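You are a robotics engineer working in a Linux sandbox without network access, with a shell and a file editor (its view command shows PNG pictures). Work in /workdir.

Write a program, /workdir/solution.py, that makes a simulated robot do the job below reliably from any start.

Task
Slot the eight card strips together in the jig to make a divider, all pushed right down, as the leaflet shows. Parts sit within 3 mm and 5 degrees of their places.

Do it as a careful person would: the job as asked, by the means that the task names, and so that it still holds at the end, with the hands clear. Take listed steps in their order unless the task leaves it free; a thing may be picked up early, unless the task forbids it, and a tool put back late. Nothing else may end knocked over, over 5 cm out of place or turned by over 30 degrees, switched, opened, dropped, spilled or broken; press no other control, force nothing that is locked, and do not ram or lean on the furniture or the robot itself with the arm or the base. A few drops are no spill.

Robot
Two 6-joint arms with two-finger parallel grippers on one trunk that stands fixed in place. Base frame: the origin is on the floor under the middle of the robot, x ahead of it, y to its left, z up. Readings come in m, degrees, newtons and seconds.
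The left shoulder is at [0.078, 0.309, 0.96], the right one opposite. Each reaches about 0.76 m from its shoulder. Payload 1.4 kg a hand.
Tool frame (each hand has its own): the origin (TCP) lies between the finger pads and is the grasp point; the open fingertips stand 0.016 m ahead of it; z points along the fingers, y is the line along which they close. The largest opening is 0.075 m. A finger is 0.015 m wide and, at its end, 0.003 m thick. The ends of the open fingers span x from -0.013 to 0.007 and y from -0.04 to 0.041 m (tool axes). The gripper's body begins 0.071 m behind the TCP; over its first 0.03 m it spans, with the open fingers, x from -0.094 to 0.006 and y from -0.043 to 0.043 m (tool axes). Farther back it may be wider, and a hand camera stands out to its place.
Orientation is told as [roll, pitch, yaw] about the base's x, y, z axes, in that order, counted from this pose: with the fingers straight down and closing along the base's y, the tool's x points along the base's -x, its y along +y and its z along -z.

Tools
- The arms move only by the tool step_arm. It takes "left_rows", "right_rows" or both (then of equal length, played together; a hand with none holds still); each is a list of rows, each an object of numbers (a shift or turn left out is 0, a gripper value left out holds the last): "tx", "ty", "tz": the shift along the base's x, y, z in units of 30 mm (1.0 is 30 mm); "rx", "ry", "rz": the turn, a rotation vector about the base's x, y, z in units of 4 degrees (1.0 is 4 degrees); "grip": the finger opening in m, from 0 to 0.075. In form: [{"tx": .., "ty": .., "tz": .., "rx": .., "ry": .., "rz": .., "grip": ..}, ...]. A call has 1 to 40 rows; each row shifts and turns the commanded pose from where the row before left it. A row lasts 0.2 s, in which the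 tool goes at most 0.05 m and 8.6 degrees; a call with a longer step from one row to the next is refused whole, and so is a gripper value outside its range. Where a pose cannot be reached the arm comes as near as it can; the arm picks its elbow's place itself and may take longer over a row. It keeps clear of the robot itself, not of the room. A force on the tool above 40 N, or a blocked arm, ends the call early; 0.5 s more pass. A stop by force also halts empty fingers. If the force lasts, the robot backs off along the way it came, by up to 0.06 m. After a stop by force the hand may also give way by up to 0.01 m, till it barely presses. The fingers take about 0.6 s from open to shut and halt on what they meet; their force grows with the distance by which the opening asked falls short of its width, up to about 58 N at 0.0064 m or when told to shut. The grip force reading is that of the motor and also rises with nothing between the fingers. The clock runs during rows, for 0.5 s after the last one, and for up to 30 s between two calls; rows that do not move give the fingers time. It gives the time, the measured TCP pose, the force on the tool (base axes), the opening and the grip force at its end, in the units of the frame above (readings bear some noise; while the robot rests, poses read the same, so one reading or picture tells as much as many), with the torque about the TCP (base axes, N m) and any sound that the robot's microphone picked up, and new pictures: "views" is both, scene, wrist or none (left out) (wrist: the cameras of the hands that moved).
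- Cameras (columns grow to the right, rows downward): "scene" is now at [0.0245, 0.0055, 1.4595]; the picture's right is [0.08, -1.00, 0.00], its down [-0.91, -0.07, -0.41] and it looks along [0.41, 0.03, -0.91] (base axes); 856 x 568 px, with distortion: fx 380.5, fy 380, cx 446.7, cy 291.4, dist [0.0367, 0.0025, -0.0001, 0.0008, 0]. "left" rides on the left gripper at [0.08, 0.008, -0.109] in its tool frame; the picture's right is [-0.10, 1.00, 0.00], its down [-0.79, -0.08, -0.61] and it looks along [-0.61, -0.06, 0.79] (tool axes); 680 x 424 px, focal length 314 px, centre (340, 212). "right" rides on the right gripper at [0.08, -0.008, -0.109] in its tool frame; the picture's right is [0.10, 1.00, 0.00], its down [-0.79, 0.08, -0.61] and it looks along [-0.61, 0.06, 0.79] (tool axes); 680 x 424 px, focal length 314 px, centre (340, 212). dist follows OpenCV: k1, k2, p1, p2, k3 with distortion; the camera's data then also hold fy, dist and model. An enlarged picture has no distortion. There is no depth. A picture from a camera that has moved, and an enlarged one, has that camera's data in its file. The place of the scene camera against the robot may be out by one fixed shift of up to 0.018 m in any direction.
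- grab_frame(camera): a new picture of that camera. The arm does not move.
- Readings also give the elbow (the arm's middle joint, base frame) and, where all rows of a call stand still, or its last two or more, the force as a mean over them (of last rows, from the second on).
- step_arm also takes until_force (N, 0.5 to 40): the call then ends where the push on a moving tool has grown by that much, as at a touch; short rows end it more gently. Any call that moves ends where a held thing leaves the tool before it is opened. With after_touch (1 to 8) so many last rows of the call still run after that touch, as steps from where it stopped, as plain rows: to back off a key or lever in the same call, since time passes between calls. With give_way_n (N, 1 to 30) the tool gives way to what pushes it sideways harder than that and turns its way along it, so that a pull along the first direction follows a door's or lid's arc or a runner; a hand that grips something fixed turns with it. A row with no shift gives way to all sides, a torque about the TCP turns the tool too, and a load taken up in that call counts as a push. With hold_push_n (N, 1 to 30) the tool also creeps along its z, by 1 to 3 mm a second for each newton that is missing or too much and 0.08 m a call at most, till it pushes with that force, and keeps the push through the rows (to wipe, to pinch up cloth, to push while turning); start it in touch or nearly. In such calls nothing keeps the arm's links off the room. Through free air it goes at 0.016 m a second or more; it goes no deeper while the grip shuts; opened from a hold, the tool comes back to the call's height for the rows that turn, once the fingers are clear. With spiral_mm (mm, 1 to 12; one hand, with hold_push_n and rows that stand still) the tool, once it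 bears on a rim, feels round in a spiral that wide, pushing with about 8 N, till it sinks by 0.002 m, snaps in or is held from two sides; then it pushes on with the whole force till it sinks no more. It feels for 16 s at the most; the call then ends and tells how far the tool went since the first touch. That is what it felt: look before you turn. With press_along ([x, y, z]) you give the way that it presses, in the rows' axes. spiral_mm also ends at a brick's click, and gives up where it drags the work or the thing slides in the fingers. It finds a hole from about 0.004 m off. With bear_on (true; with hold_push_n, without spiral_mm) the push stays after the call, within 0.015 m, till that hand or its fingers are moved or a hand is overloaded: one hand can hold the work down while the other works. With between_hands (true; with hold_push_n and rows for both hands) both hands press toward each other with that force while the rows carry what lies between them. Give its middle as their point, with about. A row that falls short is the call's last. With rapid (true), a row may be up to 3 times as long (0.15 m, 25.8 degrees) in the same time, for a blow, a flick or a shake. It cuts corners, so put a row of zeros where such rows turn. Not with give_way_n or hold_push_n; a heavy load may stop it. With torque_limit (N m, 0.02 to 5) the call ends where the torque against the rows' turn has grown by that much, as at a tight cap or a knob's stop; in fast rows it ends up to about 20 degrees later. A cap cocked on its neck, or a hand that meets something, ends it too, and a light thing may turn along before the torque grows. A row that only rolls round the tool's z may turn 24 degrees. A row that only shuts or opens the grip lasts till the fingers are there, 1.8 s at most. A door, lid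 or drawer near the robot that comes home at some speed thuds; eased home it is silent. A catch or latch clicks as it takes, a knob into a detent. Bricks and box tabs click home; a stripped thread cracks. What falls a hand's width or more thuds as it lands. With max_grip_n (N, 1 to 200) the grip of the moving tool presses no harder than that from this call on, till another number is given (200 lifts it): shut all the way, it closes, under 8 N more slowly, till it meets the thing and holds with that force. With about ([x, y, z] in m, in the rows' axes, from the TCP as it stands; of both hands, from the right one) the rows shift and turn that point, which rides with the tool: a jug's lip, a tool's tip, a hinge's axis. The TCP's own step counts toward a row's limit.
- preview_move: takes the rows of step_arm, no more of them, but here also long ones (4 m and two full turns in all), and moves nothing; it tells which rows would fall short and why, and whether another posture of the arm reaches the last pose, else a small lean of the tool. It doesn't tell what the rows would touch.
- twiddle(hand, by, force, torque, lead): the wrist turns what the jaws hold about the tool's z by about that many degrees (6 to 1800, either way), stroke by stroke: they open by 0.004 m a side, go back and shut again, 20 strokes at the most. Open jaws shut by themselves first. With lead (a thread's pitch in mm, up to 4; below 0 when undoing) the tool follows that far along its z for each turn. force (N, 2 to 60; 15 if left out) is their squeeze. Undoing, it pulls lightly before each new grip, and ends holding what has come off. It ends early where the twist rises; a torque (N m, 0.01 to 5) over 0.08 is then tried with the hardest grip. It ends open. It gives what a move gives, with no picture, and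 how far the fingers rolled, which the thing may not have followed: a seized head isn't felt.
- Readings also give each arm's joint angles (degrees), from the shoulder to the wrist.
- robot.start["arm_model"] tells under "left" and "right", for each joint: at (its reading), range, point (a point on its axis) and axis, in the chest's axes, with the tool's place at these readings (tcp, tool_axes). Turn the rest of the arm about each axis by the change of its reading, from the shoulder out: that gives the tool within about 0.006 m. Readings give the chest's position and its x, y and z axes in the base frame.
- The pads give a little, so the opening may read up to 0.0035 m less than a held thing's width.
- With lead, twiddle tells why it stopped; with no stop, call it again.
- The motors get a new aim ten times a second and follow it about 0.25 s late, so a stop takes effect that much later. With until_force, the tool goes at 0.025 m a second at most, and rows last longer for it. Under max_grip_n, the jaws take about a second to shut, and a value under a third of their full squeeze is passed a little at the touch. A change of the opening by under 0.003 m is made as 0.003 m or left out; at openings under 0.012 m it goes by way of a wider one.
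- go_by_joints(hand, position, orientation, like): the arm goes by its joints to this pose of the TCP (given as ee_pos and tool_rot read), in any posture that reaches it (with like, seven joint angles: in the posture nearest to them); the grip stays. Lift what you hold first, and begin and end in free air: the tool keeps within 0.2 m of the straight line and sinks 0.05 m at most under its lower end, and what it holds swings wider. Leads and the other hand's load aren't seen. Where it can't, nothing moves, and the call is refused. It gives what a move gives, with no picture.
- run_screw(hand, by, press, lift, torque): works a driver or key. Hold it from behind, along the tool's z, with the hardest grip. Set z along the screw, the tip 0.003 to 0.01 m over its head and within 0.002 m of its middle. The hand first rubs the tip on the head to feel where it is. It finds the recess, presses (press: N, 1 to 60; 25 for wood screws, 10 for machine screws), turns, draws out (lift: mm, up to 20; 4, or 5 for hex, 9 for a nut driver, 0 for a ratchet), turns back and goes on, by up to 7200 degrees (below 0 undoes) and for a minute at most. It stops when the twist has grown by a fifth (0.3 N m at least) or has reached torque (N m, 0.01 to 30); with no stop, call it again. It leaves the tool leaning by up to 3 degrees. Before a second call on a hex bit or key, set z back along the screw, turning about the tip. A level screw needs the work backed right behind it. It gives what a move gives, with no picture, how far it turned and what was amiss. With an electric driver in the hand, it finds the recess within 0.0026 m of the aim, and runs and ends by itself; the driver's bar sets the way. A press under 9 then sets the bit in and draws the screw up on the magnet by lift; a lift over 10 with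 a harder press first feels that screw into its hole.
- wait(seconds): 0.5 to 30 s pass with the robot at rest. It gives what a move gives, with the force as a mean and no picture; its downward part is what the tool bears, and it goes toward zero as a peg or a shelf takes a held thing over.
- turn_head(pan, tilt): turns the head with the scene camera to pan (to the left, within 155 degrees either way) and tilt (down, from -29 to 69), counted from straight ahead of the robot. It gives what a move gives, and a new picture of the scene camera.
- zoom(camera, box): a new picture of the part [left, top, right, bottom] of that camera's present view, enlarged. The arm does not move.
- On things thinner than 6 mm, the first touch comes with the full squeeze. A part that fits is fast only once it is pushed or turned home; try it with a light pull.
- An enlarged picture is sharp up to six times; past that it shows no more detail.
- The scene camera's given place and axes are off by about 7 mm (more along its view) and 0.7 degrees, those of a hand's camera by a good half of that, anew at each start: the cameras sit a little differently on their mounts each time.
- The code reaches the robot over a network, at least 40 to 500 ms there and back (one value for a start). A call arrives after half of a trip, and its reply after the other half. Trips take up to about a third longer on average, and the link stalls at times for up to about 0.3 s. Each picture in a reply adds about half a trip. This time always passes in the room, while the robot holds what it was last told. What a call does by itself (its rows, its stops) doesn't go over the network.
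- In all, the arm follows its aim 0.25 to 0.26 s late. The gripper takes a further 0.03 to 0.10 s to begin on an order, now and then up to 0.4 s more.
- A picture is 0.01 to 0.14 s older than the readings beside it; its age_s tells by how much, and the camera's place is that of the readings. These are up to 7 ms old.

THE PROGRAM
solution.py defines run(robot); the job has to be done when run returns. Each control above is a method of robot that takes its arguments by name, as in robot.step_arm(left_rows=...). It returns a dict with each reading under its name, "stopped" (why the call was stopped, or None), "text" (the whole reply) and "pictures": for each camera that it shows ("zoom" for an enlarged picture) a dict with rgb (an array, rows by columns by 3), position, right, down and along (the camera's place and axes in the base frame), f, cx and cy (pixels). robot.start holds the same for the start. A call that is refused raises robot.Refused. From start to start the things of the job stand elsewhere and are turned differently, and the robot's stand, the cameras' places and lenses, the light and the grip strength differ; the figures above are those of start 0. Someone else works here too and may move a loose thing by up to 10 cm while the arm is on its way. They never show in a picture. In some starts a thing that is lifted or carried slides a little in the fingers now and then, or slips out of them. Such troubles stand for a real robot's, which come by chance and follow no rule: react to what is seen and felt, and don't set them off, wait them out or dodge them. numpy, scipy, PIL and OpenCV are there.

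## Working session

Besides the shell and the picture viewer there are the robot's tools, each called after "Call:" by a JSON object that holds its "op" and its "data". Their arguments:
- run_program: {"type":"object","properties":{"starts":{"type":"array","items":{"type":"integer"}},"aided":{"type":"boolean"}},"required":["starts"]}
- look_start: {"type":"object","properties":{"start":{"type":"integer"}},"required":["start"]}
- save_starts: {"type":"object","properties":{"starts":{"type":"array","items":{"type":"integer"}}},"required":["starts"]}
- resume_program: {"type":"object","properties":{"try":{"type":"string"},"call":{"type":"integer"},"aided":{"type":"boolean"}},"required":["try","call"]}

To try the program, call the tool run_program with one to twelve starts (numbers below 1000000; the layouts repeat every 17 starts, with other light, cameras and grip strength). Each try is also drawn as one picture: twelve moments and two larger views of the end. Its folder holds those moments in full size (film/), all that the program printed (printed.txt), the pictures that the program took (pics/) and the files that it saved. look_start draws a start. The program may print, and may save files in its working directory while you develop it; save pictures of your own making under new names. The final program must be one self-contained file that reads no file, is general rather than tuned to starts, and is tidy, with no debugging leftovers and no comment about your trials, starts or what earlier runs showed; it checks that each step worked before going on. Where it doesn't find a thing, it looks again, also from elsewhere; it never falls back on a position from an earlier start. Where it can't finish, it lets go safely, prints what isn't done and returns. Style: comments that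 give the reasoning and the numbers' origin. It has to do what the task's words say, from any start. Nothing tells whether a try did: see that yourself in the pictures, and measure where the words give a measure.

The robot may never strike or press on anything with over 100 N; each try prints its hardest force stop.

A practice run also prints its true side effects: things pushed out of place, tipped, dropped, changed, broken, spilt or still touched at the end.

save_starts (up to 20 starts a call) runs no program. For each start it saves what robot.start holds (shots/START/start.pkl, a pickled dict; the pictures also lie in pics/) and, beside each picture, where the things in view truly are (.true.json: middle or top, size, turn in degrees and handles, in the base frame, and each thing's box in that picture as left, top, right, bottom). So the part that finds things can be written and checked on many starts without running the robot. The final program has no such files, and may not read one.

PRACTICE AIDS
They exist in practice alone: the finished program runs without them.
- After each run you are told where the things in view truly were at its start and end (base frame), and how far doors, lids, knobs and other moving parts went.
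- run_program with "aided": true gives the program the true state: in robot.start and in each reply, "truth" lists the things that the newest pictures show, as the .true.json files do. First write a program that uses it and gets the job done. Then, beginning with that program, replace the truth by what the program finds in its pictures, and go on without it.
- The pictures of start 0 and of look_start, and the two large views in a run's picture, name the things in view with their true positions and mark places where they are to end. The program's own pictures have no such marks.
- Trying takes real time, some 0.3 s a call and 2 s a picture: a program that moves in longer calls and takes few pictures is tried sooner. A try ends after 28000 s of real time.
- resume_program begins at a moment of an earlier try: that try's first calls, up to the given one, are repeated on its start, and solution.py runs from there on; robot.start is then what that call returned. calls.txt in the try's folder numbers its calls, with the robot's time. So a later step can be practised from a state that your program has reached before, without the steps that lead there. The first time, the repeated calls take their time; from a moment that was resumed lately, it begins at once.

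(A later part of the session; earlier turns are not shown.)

View /workdir/view/all0.png

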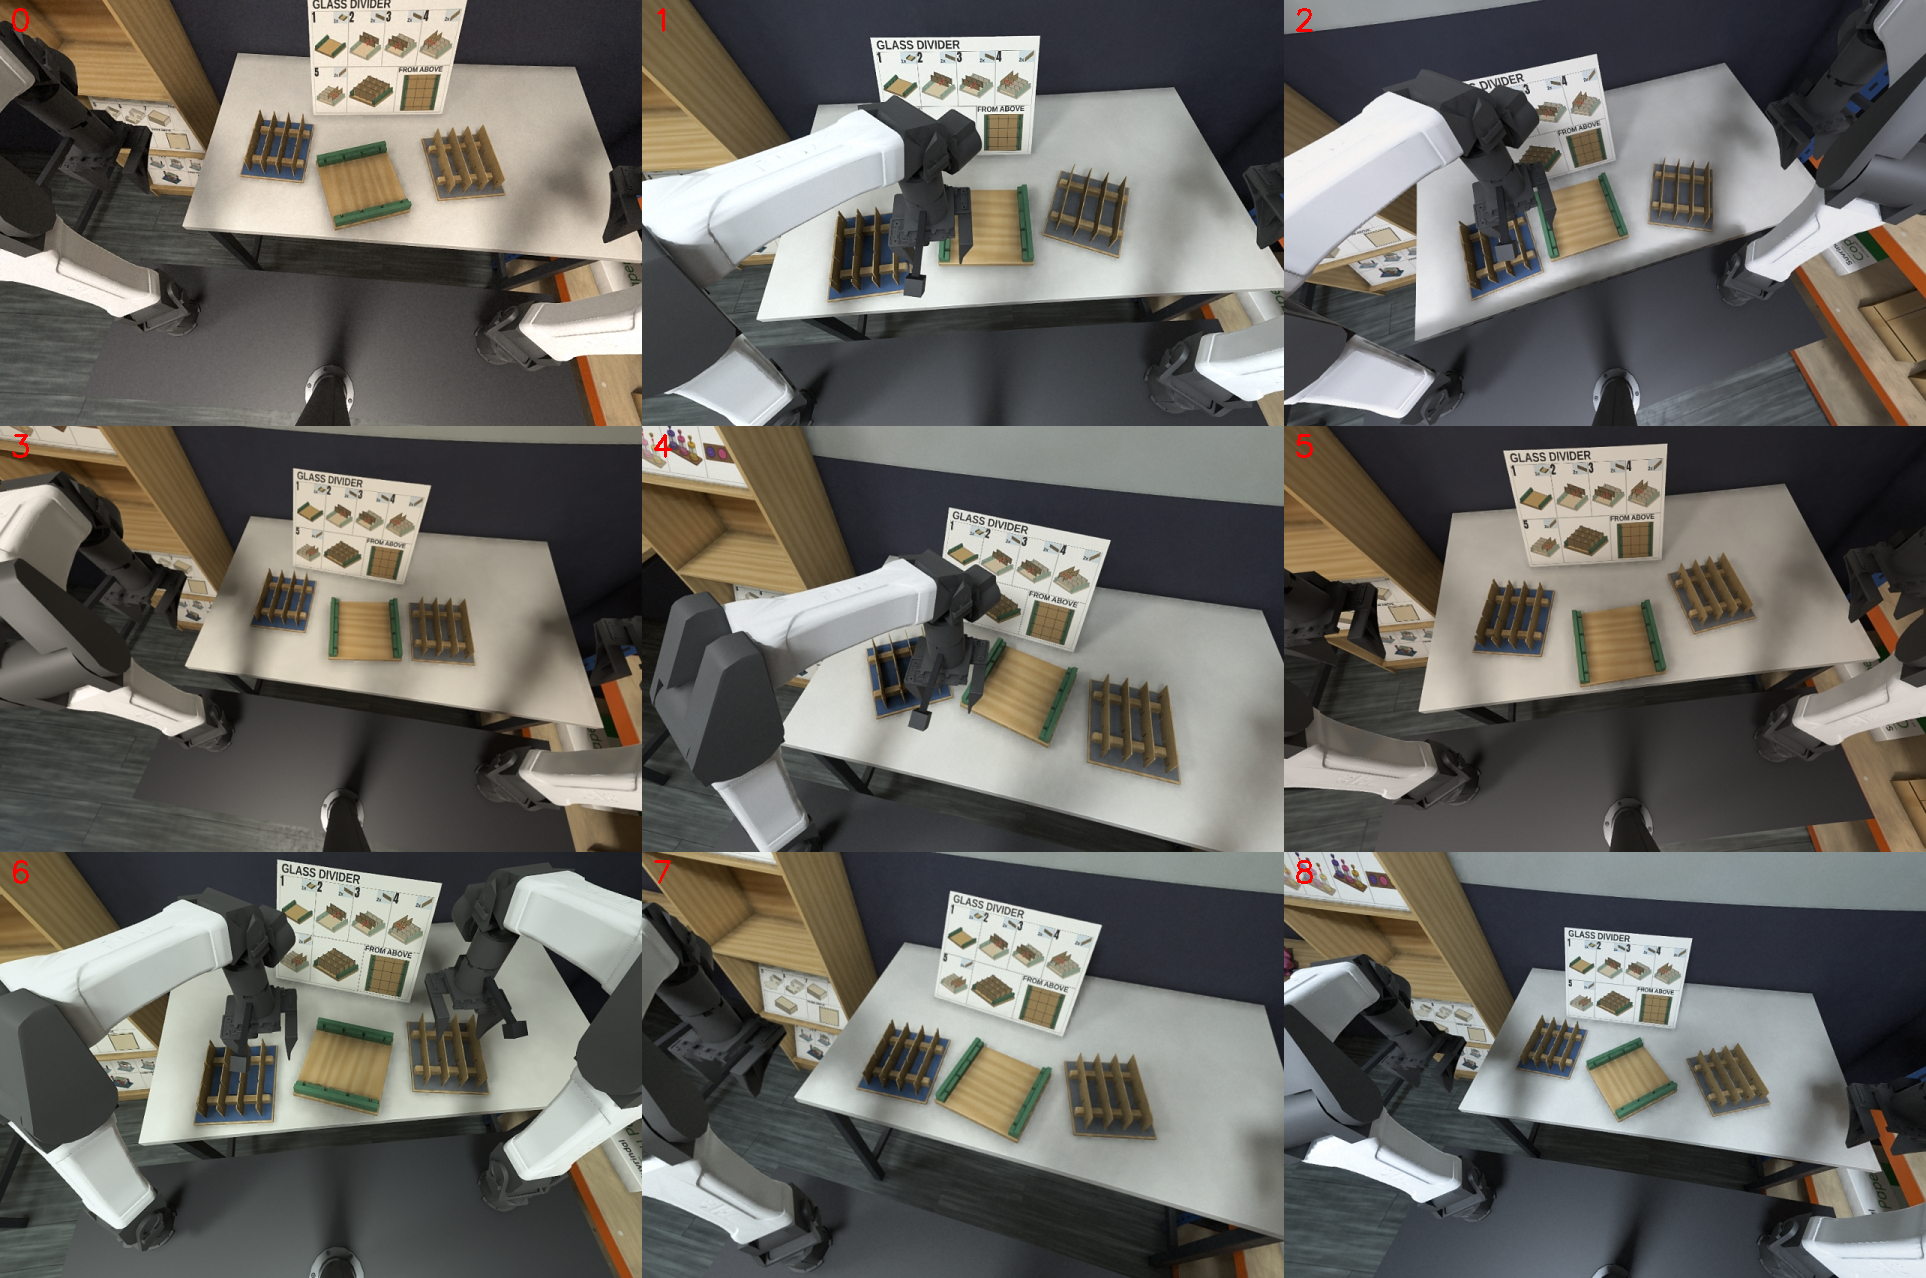

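View /workdir/view/all1.png

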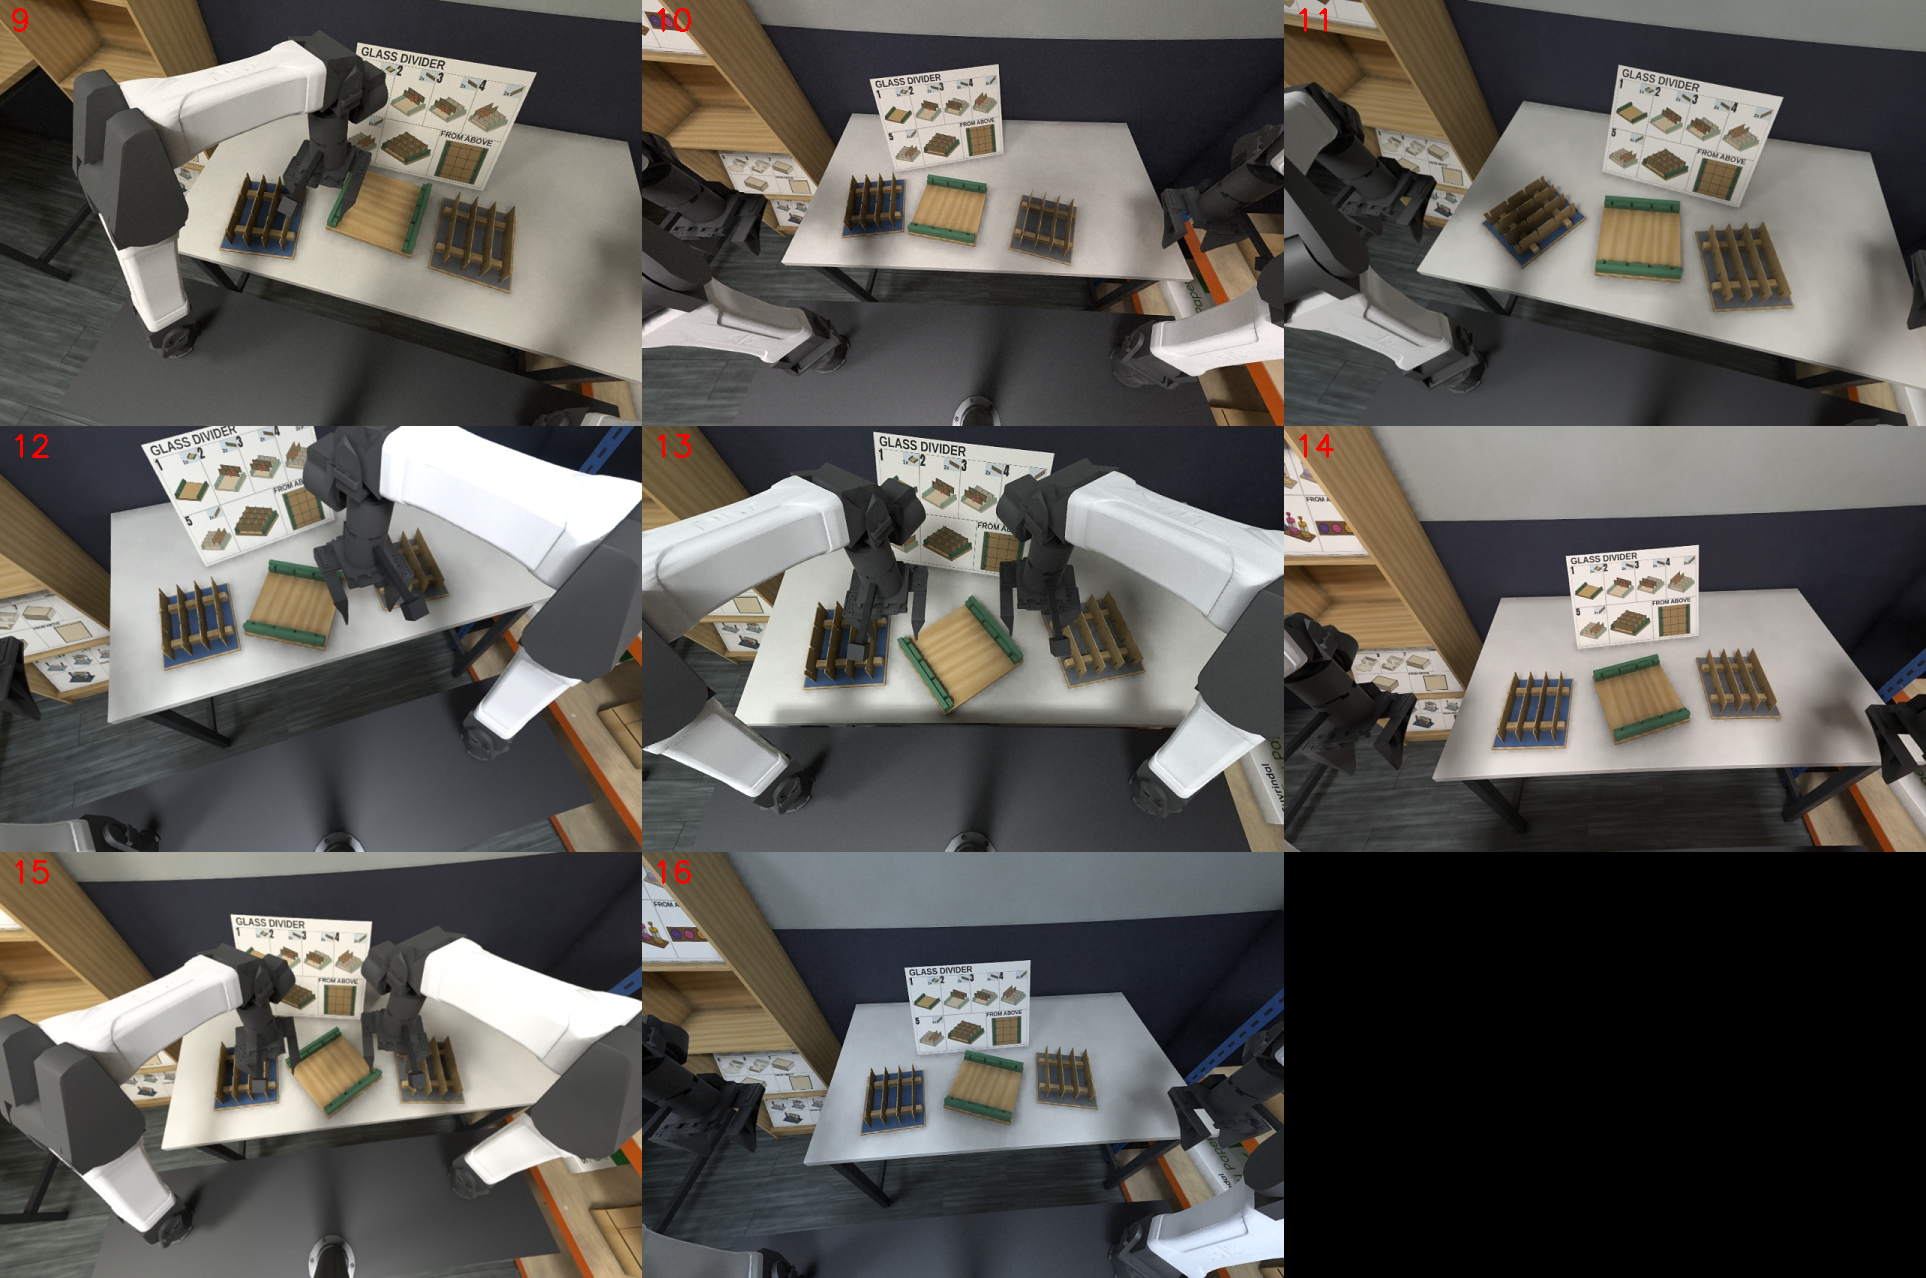

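```bash
cd /workdir; cat > solution.py <<'EOF'
import numpy as np, time
def run(robot):
    def z(box):
        r=robot.zoom(camera='scene',box=box)
        p=r['pictures']['zoom']
        print(box,{a:(b if a!='rgb' else b.shape) for a,b in p.items()}, r.get('time'))
    print(robot.start.keys())
    print(robot.start.get('truth'))
    z([400,0,640,160])
    z([410,5,520,85])
    z([510,5,620,85])
    z([410,80,530,160])
    z([500,80,620,160])
    z([400,180,580,310])
    z([410,180,530,240])
    z([435,250,560,310])
    z([300,140,450,250])
    z([540,160,700,280])
EOF
```

```text
(no output)
```

Call:
{"op": "run_program", "data": {"starts": [0], "aided": true}}

```text
start 0: the program ran to its end; ended at 5 s after 10 calls; force stops 0; side effects: none; picture: runs/003_start0/film.png
truly, at the start (base frame, m): 
truly, at the end (base frame, m): 
5, 0.0055, 1.4595]), 'right': array([ 0.0773, -0.997 ,  0.    ]), 'down': array([-0.9079, -0.0704, -0.4132]), 'along': array([ 0.4119,  0.0319, -0.9107]), 'f': 2819.4, 'cx': 295.0, 'cy': 2080.7, 'age_s': 0.046, 'rgb': (569, 856, 3)} None
[510, 5, 620, 85] {'position': array([0.0245, 0.0055, 1.4595]), 'right': array([ 0.0773, -0.997 ,  0.    ]), 'down': array([-0.9079, -0.0704, -0.4132]), 'along': array([ 0.4119,  0.0319, -0.9107]), 'f': 2784.2, 'cx': -419.9, 'cy': 2052.5, 'age_s': 0.036, 'rgb': (569, 856, 3)} None
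[410, 80, 530, 160] {'position': array([0.0245, 0.0055, 1.4595]), 'right': array([ 0.0773, -0.997 ,  0.    ]), 'down': array([-0.9079, -0.0704, -0.4132]), 'along': array([ 0.4119,  0.0319, -0.9107]), 'f': 2730.3, 'cx': 262.4, 'cy': 1503.8, 'age_s': 0.027, 'rgb': (569, 856, 3)} None
[500, 80, 620, 160] {'position': array([0.0245, 0.0055, 1.4595]), 'right': array([ 0.0773, -0.997 ,  0.    ]), 'down': array([-0.9079, -0.0704, -0.4132]), 'along': array([ 0.4119,  0.0319, -0.9107]), 'f': 2730.3, 'cx': -374.2, 'cy': 1500.4, 'age_s': 0.041, 'rgb': (569, 856, 3)} None
[400, 180, 580, 310] {'position': array([0.0245, 0.0055, 1.4595]), 'right': array([ 0.0773, -0.997 ,  0.    ]), 'down': array([-0.9079, -0.0704, -0.4132]), 'along': array([ 0.4119,  0.0319, -0.9107]), 'f': 1667.8, 'cx': 239.5, 'cy': 487.0, 'age_s': 0.025, 'rgb': (569, 856, 3)} None
[410, 180, 530, 240] {'position': array([0.0245, 0.0055, 1.4595]), 'right': array([ 0.0773, -0.997 ,  0.    ]), 'down': array([-0.9079, -0.0704, -0.4132]), 'along': array([ 0.4119,  0.0319, -0.9107]), 'f': 2721.2, 'cx': 262.1, 'cy': 864.9, 'age_s': 0.055, 'rgb': (569, 856, 3)} None
[435, 250, 560, 310] {'position': array([0.0245, 0.0055, 1.4595]), 'right': array([ 0.0773, -0.997 ,  0.    ]), 'down': array([-0.9079, -0.0704, -0.4132]), 'along': array([ 0.4119,  0.0319, -0.9107]), 'f': 2615.3, 'cx': 80.4, 'cy': 362.4, 'age_s': 0.049, 'rgb': (569, 856, 3)} None
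[300, 140, 450, 250] {'position': array([0.0245, 0.0055, 1.4595]), 'right': array([ 0.0773, -0.997 ,  0.    ]), 'down': array([-0.9079, -0.0704, -0.4132]), 'along': array([ 0.4119,  0.0319, -0.9107]), 'f': 1975.3, 'cx': 798.1, 'cy': 782.3, 'age_s': 0.04, 'rgb': (569, 856, 3)} None
[540, 160, 700, 280] {'position': array([0.0245, 0.0055, 1.4595]), 'right': array([ 0.0773, -0.997 ,  0.    ]), 'down': array([-0.9079, -0.0704, -0.4132]), 'along': array([ 0.4119,  0.0319, -0.9107]), 'f': 1811.0, 'cx': -384.6, 'cy': 621.9, 'age_s': 0.05, 'rgb': (569, 856, 3)} None
```

```bash
cd /workdir; ls -R runs/003_start0; head -c 1500 runs/003_start0/printed.txt; cat runs/003_start0/calls.txt
```

```text
runs/003_start0:
calls.txt
film
film.png
pics
printed.txt
solution.py

runs/003_start0/film:
00_0s.png
01_0s.png
02_0s.png
03_5s.png
04_5s.png
05_5s.png
06_5s.png
07_5s.png
08_5s.png
09_5s.png
10_5s.png
11_5s.png

runs/003_start0/pics:
000_left.json
000_left.png
000_right.json
000_right.png
000_scene.json
000_scene.png
001_zoom.json
001_zoom.png
002_zoom.json
002_zoom.png
003_zoom.json
003_zoom.png
004_zoom.json
004_zoom.png
005_zoom.json
005_zoom.png
006_zoom.json
006_zoom.png
007_zoom.json
007_zoom.png
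008_zoom.json
008_zoom.png
009_zoom.json
009_zoom.png
010_zoom.json
010_zoom.png
dict_keys(['stopped', 'text', 'time', 'left_ee_pos', 'left_tool_rot', 'left_wrist_force', 'left_ft_torque', 'left_grip_width', 'left_grip_force', 'left_joint angles', 'left_elbow', 'right_ee_pos', 'right_tool_rot', 'right_wrist_force', 'right_ft_torque', 'right_grip_width', 'right_grip_force', 'right_joint angles', 'right_elbow', 'chest position', 'chest axes', 'head pan, tilt', 'truth', 'pictures', 'arm_model'])
[]
[400, 0, 640, 160] {'position': array([0.0245, 0.0055, 1.4595]), 'right': array([ 0.0773, -0.997 ,  0.    ]), 'down': array([-0.9079, -0.0704, -0.4132]), 'along': array([ 0.4119,  0.0319, -0.9107]), 'f': 1375.0, 'cx': 168.0, 'cy': 1034.2, 'age_s': 0.035, 'rgb': (569, 856, 3)} None
[410, 5, 520, 85] {'position': array([0.0245, 0.0055, 1.4595]), 'right': array([ 0.0773, -0.997 ,  0.    ]), 'down': array([-0.9079, -0.0704, -0.4132]), 'along': array([ 0.4119,  0.0319, -0.9107]), 'f': 2819.4, 'cx': 295.0, 'cy': 2080.7, 'age_s': 0.046, 'rgb': (569, 856, 3)} None
[510, 5, 620, 85] {'position': array([0.0245, 0.0055, 1.4595]), 'right': array([ 0.0773, -0.997 ,  0.    ]), 'down': array([-0.9079, -0.0704, -0.4132]), 'along': array([ 0.4119,  0.0319, -0.9107]), 'f': 2784.2, 'cx': -419.9, 'cy': 2052.5, 'age_s': 0.036, 'rgb': (569, 856, 3)} None
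[410, 80, 530, 160] {'position': array([0.0245, 0.0055, 1.4595]), 'right': array([ 0.0773, -0.997 ,  0.    ]), 'down': array([-0.9079, -0.0704, -0.4132]), 'along': array([ 0.4119,  0.0319, -0.9107]), 'f': 2730.3, 'cx': 262.4, 'cy': 1501 0.2 s zoom
2 0.8 s zoom
3 1.2 s zoom
4 1.8 s zoom
5 2.4 s zoom
6 3.0 s zoom
7 3.5 s zoom
8 4.1 s zoom
9 4.5 s zoom
10 5.2 s zoom
```

View /workdir/runs/003_start0/pics/001_zoom.png

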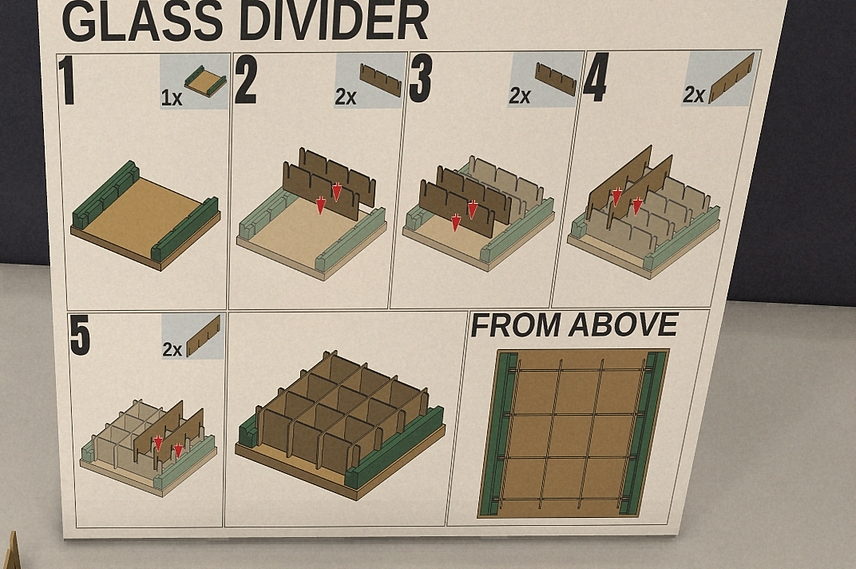

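View /workdir/runs/003_start0/pics/006_zoom.png

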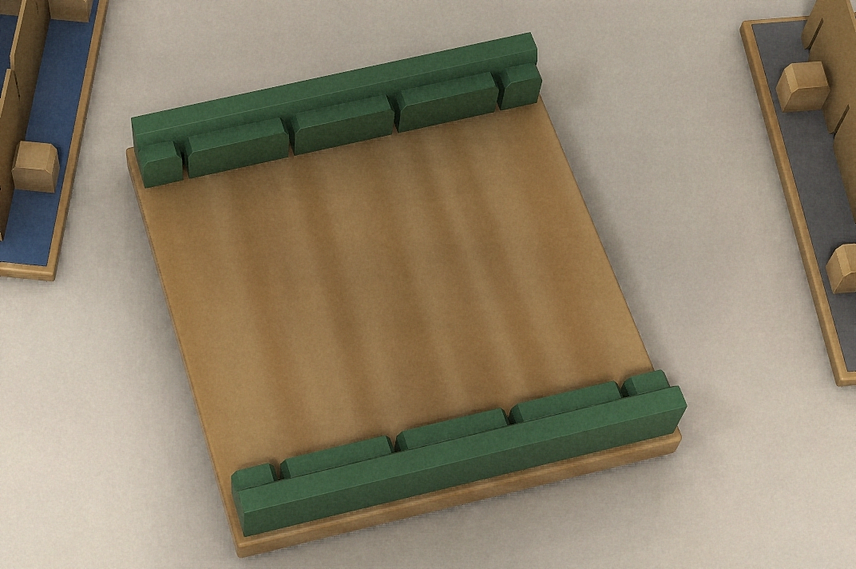

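View /workdir/runs/003_start0/pics/009_zoom.png

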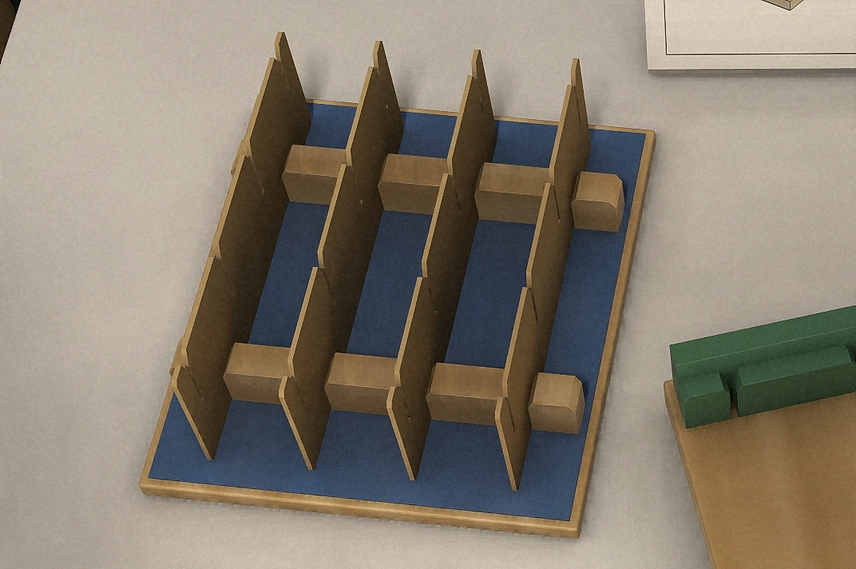

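View /workdir/runs/003_start0/pics/010_zoom.png

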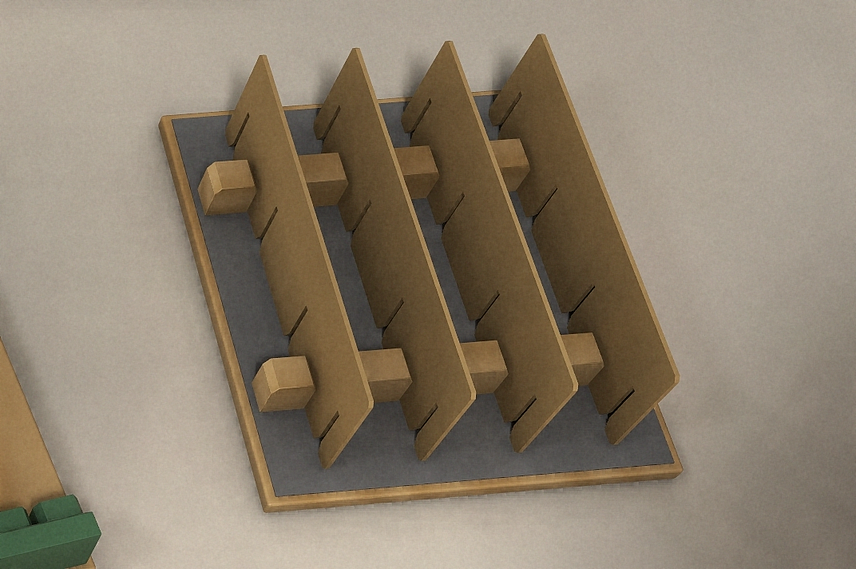

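View /workdir/runs/003_start0/film.png

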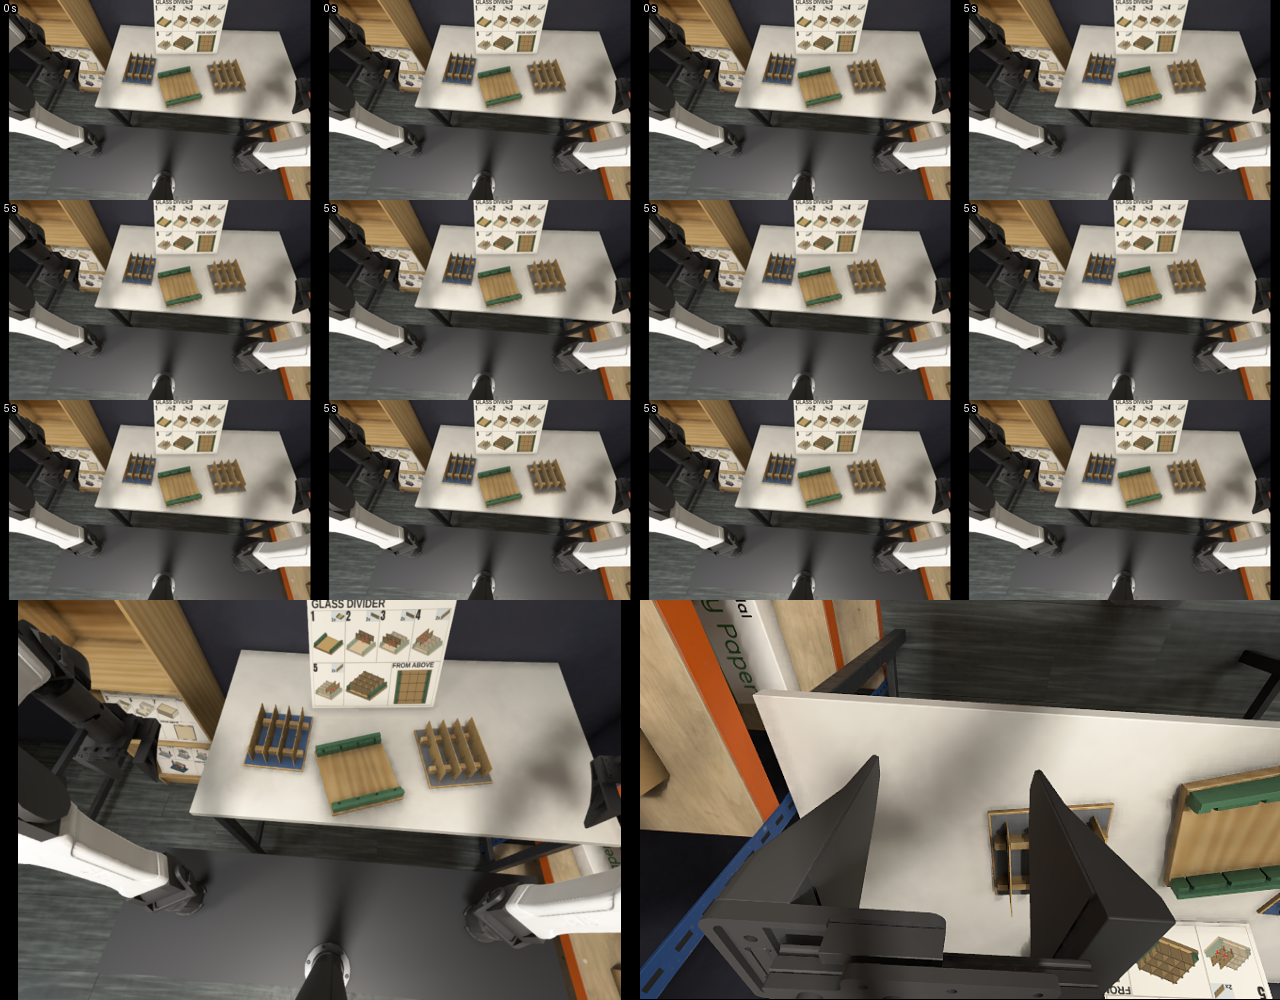

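```bash
cd /workdir; cat > dev/base.py <<'EOF'
import numpy as np, time, pickle, os, sys
from scipy.spatial.transform import Rotation as Rot
R0=np.diag([-1.,1.,-1.])
def rot_of(rpy): return Rot.from_euler('xyz',rpy,degrees=True).as_matrix()@R0
def rpy_of(R): return Rot.from_matrix(R@R0.T).as_euler('xyz',degrees=True)
class Dev:
    def __init__(s,robot):
        s.r=robot; s.last=robot.start; s.log=[('start',robot.start)]
        s.cmd={h:(np.array(robot.start[h+'_ee_pos']),rot_of(robot.start[h+'_tool_rot'])) for h in('left','right')}
    def rows(s,h,p,rpy,step=0.03,rstep=6,grip=None,pad=0):
        p0,Ra=s.cmd[h]; Rb=rot_of(rpy); d=np.array(p)-p0
        w=Rot.from_matrix(Rb@Ra.T).as_rotvec(degrees=True)
        n=int(max(1,np.ceil(np.linalg.norm(d)/step),np.ceil(np.linalg.norm(w)/rstep)))
        row=dict(zip(('tx','ty','tz','rx','ry','rz'),map(float,list(d/n/0.03)+list(w/n/4))))
        if grip is not None: row['grip']=grip
        s.cmd[h]=(np.array(p,float),Rb)
        return [dict(row) for _ in range(n)]+[{'tx':0.}]*pad
    def go(s,h,p,rpy,views='none',step=0.03,rstep=6,grip=None,pad=0,quiet=False,**kw):
        rows=s.rows(h,p,rpy,step,rstep,grip,pad)
        while rows:
            r=s.r.step_arm(**{h+'_rows':rows[:40]},views=views if len(rows)<=40 else 'none',**kw); rows=rows[40:]
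        s.last=r; s.log.append(('go',h,list(p),list(rpy),r))
        if not quiet: print('%6.1f'%r['time'],h,'cmd',np.round(p,4),np.round(rpy,1),'err',np.round((np.array(r[h+'_ee_pos'])-p)*1e3,1),np.round(np.array(r[h+'_tool_rot'])-rpy,1),'F',r[h+'_wrist_force'],'g',r[h+'_grip_width'],r[h+'_grip_force'],r['stopped'])
        return r
    def zoom(s,cam,box):
        r=s.r.zoom(camera=cam,box=[int(b) for b in box]); s.log.append(('zoom',cam,box,r)); return r['pictures']['zoom']
    def grab(s,cam):
        r=s.r.grab_frame(camera=cam); s.log.append(('grab',cam,r)); return r['pictures'][cam]
    def save(s): pickle.dump(s.log,open('log.pkl','wb'))
EOF
cat > dev/e1.py <<'EOF'
def run(robot):
    d=Dev(robot); t=time.time()
    print(os.getcwd(), os.cpu_count(), os.path.exists('/workdir/dev'))
    for x in robot.start['truth']: print(x)
    d.go('left',[0.25,0.45,1.0],[0,0,0])
    d.go('right',[0.40,-0.035,0.92],[0,0,0],views='both')
    print(d.last['text'])
    d.zoom('right',[0,0,680,424])
    d.go('right',[0.40,-0.035,0.86],[0,0,0],views='wrist')
    d.go('right',[0.44,-0.035,0.88],[0,0,86],views='both')
    d.zoom('right',[0,0,340,212])
    d.zoom('right',[340,0,680,212])
    d.go('right',[0.44,0.02,0.84],[0,0,86],views='wrist')
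    d.go('right',[0.44,0.08,0.84],[0,0,86],views='wrist')
    d.zoom('right',[170,0,510,212])
    d.go('right',[0.44,0.08,0.90],[0,0,86])
    d.go('right',[0.47,-0.17,0.86],[0,0,67],views='wrist')
    d.go('right',[0.47,-0.14,0.84],[0,-20,67],views='wrist')
    d.go('right',[0.474,-0.307,0.88],[0,0,-23],views='both')
    # small steps
    p=np.array([0.474,-0.307,0.88])
    for ax in range(3):
        for k in [1]*6+[-1]*12+[1]*6:
            p[ax]+=k*0.001
            d.go('right',p.copy(),[0,0,-23])
    print(time.time()-t)
    d.save()
EOF
cat dev/base.py dev/e1.py > solution.py
```

```text
(no output)
```

Call:
{"op": "run_program", "data": {"starts": [1], "aided": true}}

```text
start 1: the program ran to its end; ended at 95 s after 86 calls; force stops 0; side effects: none; picture: runs/004_start1/film.png
truly, at the start (base frame, m): divider jig middle [0.443, -0.035, 0.763], turned 86.0 degrees; divider strip middle [0.383, 0.315, 0.777], turned 4.0 degrees; divider strip middle [0.386, 0.271, 0.777], turned 4.0 degrees; divider strip middle [0.389, 0.227, 0.777], turned 4.0 degrees; divider strip middle [0.392, 0.183, 0.777], turned 4.0 degrees; divider strip middle [0.5, -0.247, 0.777], turned -23.0 degrees; divider strip middle [0.482, -0.287, 0.777], turned -23.0 degrees; divider strip middle [0.465, -0.328, 0.777], turned -23.0 degrees; divider strip middle [0.447, -0.368, 0.777], turned -23.0 degrees; blue strip rack middle [0.388, 0.249, 0.754], turned -86.0 degrees; grey strip rack middle [0.474, -0.307, 0.754], turned -113.0 degrees
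truly, at the end (base frame, m): divider jig middle [0.443, -0.035, 0.763], turned 86.0 degrees; divider strip middle [0.383, 0.315, 0.777], turned 4.0 degrees; divider strip middle [0.386, 0.271, 0.777], turned 4.0 degrees; divider strip middle [0.389, 0.227, 0.777], turned 4.0 degrees; divider strip middle [0.392, 0.183, 0.777], turned 4.0 degrees; divider strip middle [0.486, -0.318, 0.777], turned -29.0 degrees; divider strip middle [0.465, -0.355, 0.777], turned -29.0 degrees; divider strip middle [0.443, -0.395, 0.777], turned -29.0 degrees; divider strip middle [0.422, -0.434, 0.777], turned -29.0 degrees; grey strip rack middle [0.454, -0.375, 0.754], turned -119.0 degrees; blue strip rack middle [0.388, 0.249, 0.754], turned -86.0 degrees
 0.474 -0.307  0.886] [  0   0 -23] err [ -5.6 -65.3 -50.9] [-0.2  0.4  0.1] F [-2.0, 0.4, -0.4] g 0.075 0.0 None
  78.8 right cmd [ 0.474 -0.307  0.885] [  0   0 -23] err [ -6.  -65.  -49.7] [-0.2  0.5  0.1] F [-2.0, -0.1, -1.4] g 0.075 0.1 None
  79.7 right cmd [ 0.474 -0.307  0.884] [  0   0 -23] err [ -5.7 -65.  -48.8] [-0.2  0.4  0.1] F [-1.4, -0.2, 0.3] g 0.075 0.0 None
  80.7 right cmd [ 0.474 -0.307  0.883] [  0   0 -23] err [ -5.5 -65.1 -47.7] [-0.2  0.3  0.1] F [-0.3, -0.4, 0.0] g 0.075 0.1 None
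  81.6 right cmd [ 0.474 -0.307  0.882] [  0   0 -23] err [ -5.4 -65.3 -46.7] [-0.2  0.3  0.1] F [-1.1, 0.3, -0.2] g 0.075 0.1 None
  82.5 right cmd [ 0.474 -0.307  0.881] [  0   0 -23] err [ -5.3 -65.3 -45.7] [-0.2  0.3  0.1] F [0.7, 0.9, -0.1] g 0.075 0.1 None
  83.5 right cmd [ 0.474 -0.307  0.88 ] [  0   0 -23] err [ -5.2 -65.3 -44.7] [-0.2  0.3  0.1] F [-0.8, -0.7, 0.7] g 0.075 0.1 None
  84.4 right cmd [ 0.474 -0.307  0.879] [  0   0 -23] err [ -5.  -65.4 -43.8] [-0.2  0.2  0.1] F [-1.1, -0.7, -0.2] g 0.075 0.0 None
  85.4 right cmd [ 0.474 -0.307  0.878] [  0   0 -23] err [ -4.4 -65.4 -43.1] [-0.1  0.1  0.1] F [-0.6, 1.0, 0.5] g 0.075 0.0 None
  86.3 right cmd [ 0.474 -0.307  0.877] [  0   0 -23] err [ -3.6 -65.6 -42. ] [-0.1 -0.1  0.1] F [-0.3, 0.0, 0.4] g 0.075 0.0 None
  87.3 right cmd [ 0.474 -0.307  0.876] [  0   0 -23] err [ -3.2 -65.8 -41.2] [-0.1 -0.2  0.1] F [0.3, 0.0, 1.2] g 0.075 0.1 None
  88.2 right cmd [ 0.474 -0.307  0.875] [  0   0 -23] err [ -2.5 -66.1 -40.5] [-0.1 -0.3  0.1] F [0.1, -0.1, -0.3] g 0.075 0.1 None
  89.2 right cmd [ 0.474 -0.307  0.874] [  0   0 -23] err [ -2.4 -66.1 -39.6] [-0.1 -0.4  0.1] F [0.4, -0.4, 0.4] g 0.075 0.1 None
  90.1 right cmd [ 0.474 -0.307  0.875] [  0   0 -23] err [ -2.4 -66.1 -40.6] [-0.1 -0.3  0.1] F [-0.6, -0.3, 0.5] g 0.075 0.0 None
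  91.0 right cmd [ 0.474 -0.307  0.876] [  0   0 -23] err [ -2.5 -65.9 -41.6] [-0.1 -0.3  0.1] F [0.1, 0.3, 1.0] g 0.075 0.0 None
  92.0 right cmd [ 0.474 -0.307  0.877] [  0   0 -23] err [ -2.6 -66.  -42.5] [-0.1 -0.3  0.1] F [0.7, 0.0, -0.5] g 0.075 0.0 None
  92.9 right cmd [ 0.474 -0.307  0.878] [  0   0 -23] err [ -2.6 -65.8 -43.5] [-0.1 -0.3  0.2] F [0.0, -0.2, -0.7] g 0.075 0.0 None
  93.9 right cmd [ 0.474 -0.307  0.879] [  0   0 -23] err [ -2.6 -65.7 -44.4] [-0.1 -0.3  0.2] F [0.0, 0.1, -1.2] g 0.075 0.0 None
  94.8 right cmd [ 0.474 -0.307  0.88 ] [  0   0 -23] err [ -2.8 -65.9 -45.4] [-0.1 -0.3  0.1] F [-0.7, 0.4, 0.2] g 0.075 0.1 None
129.48729729652405
```

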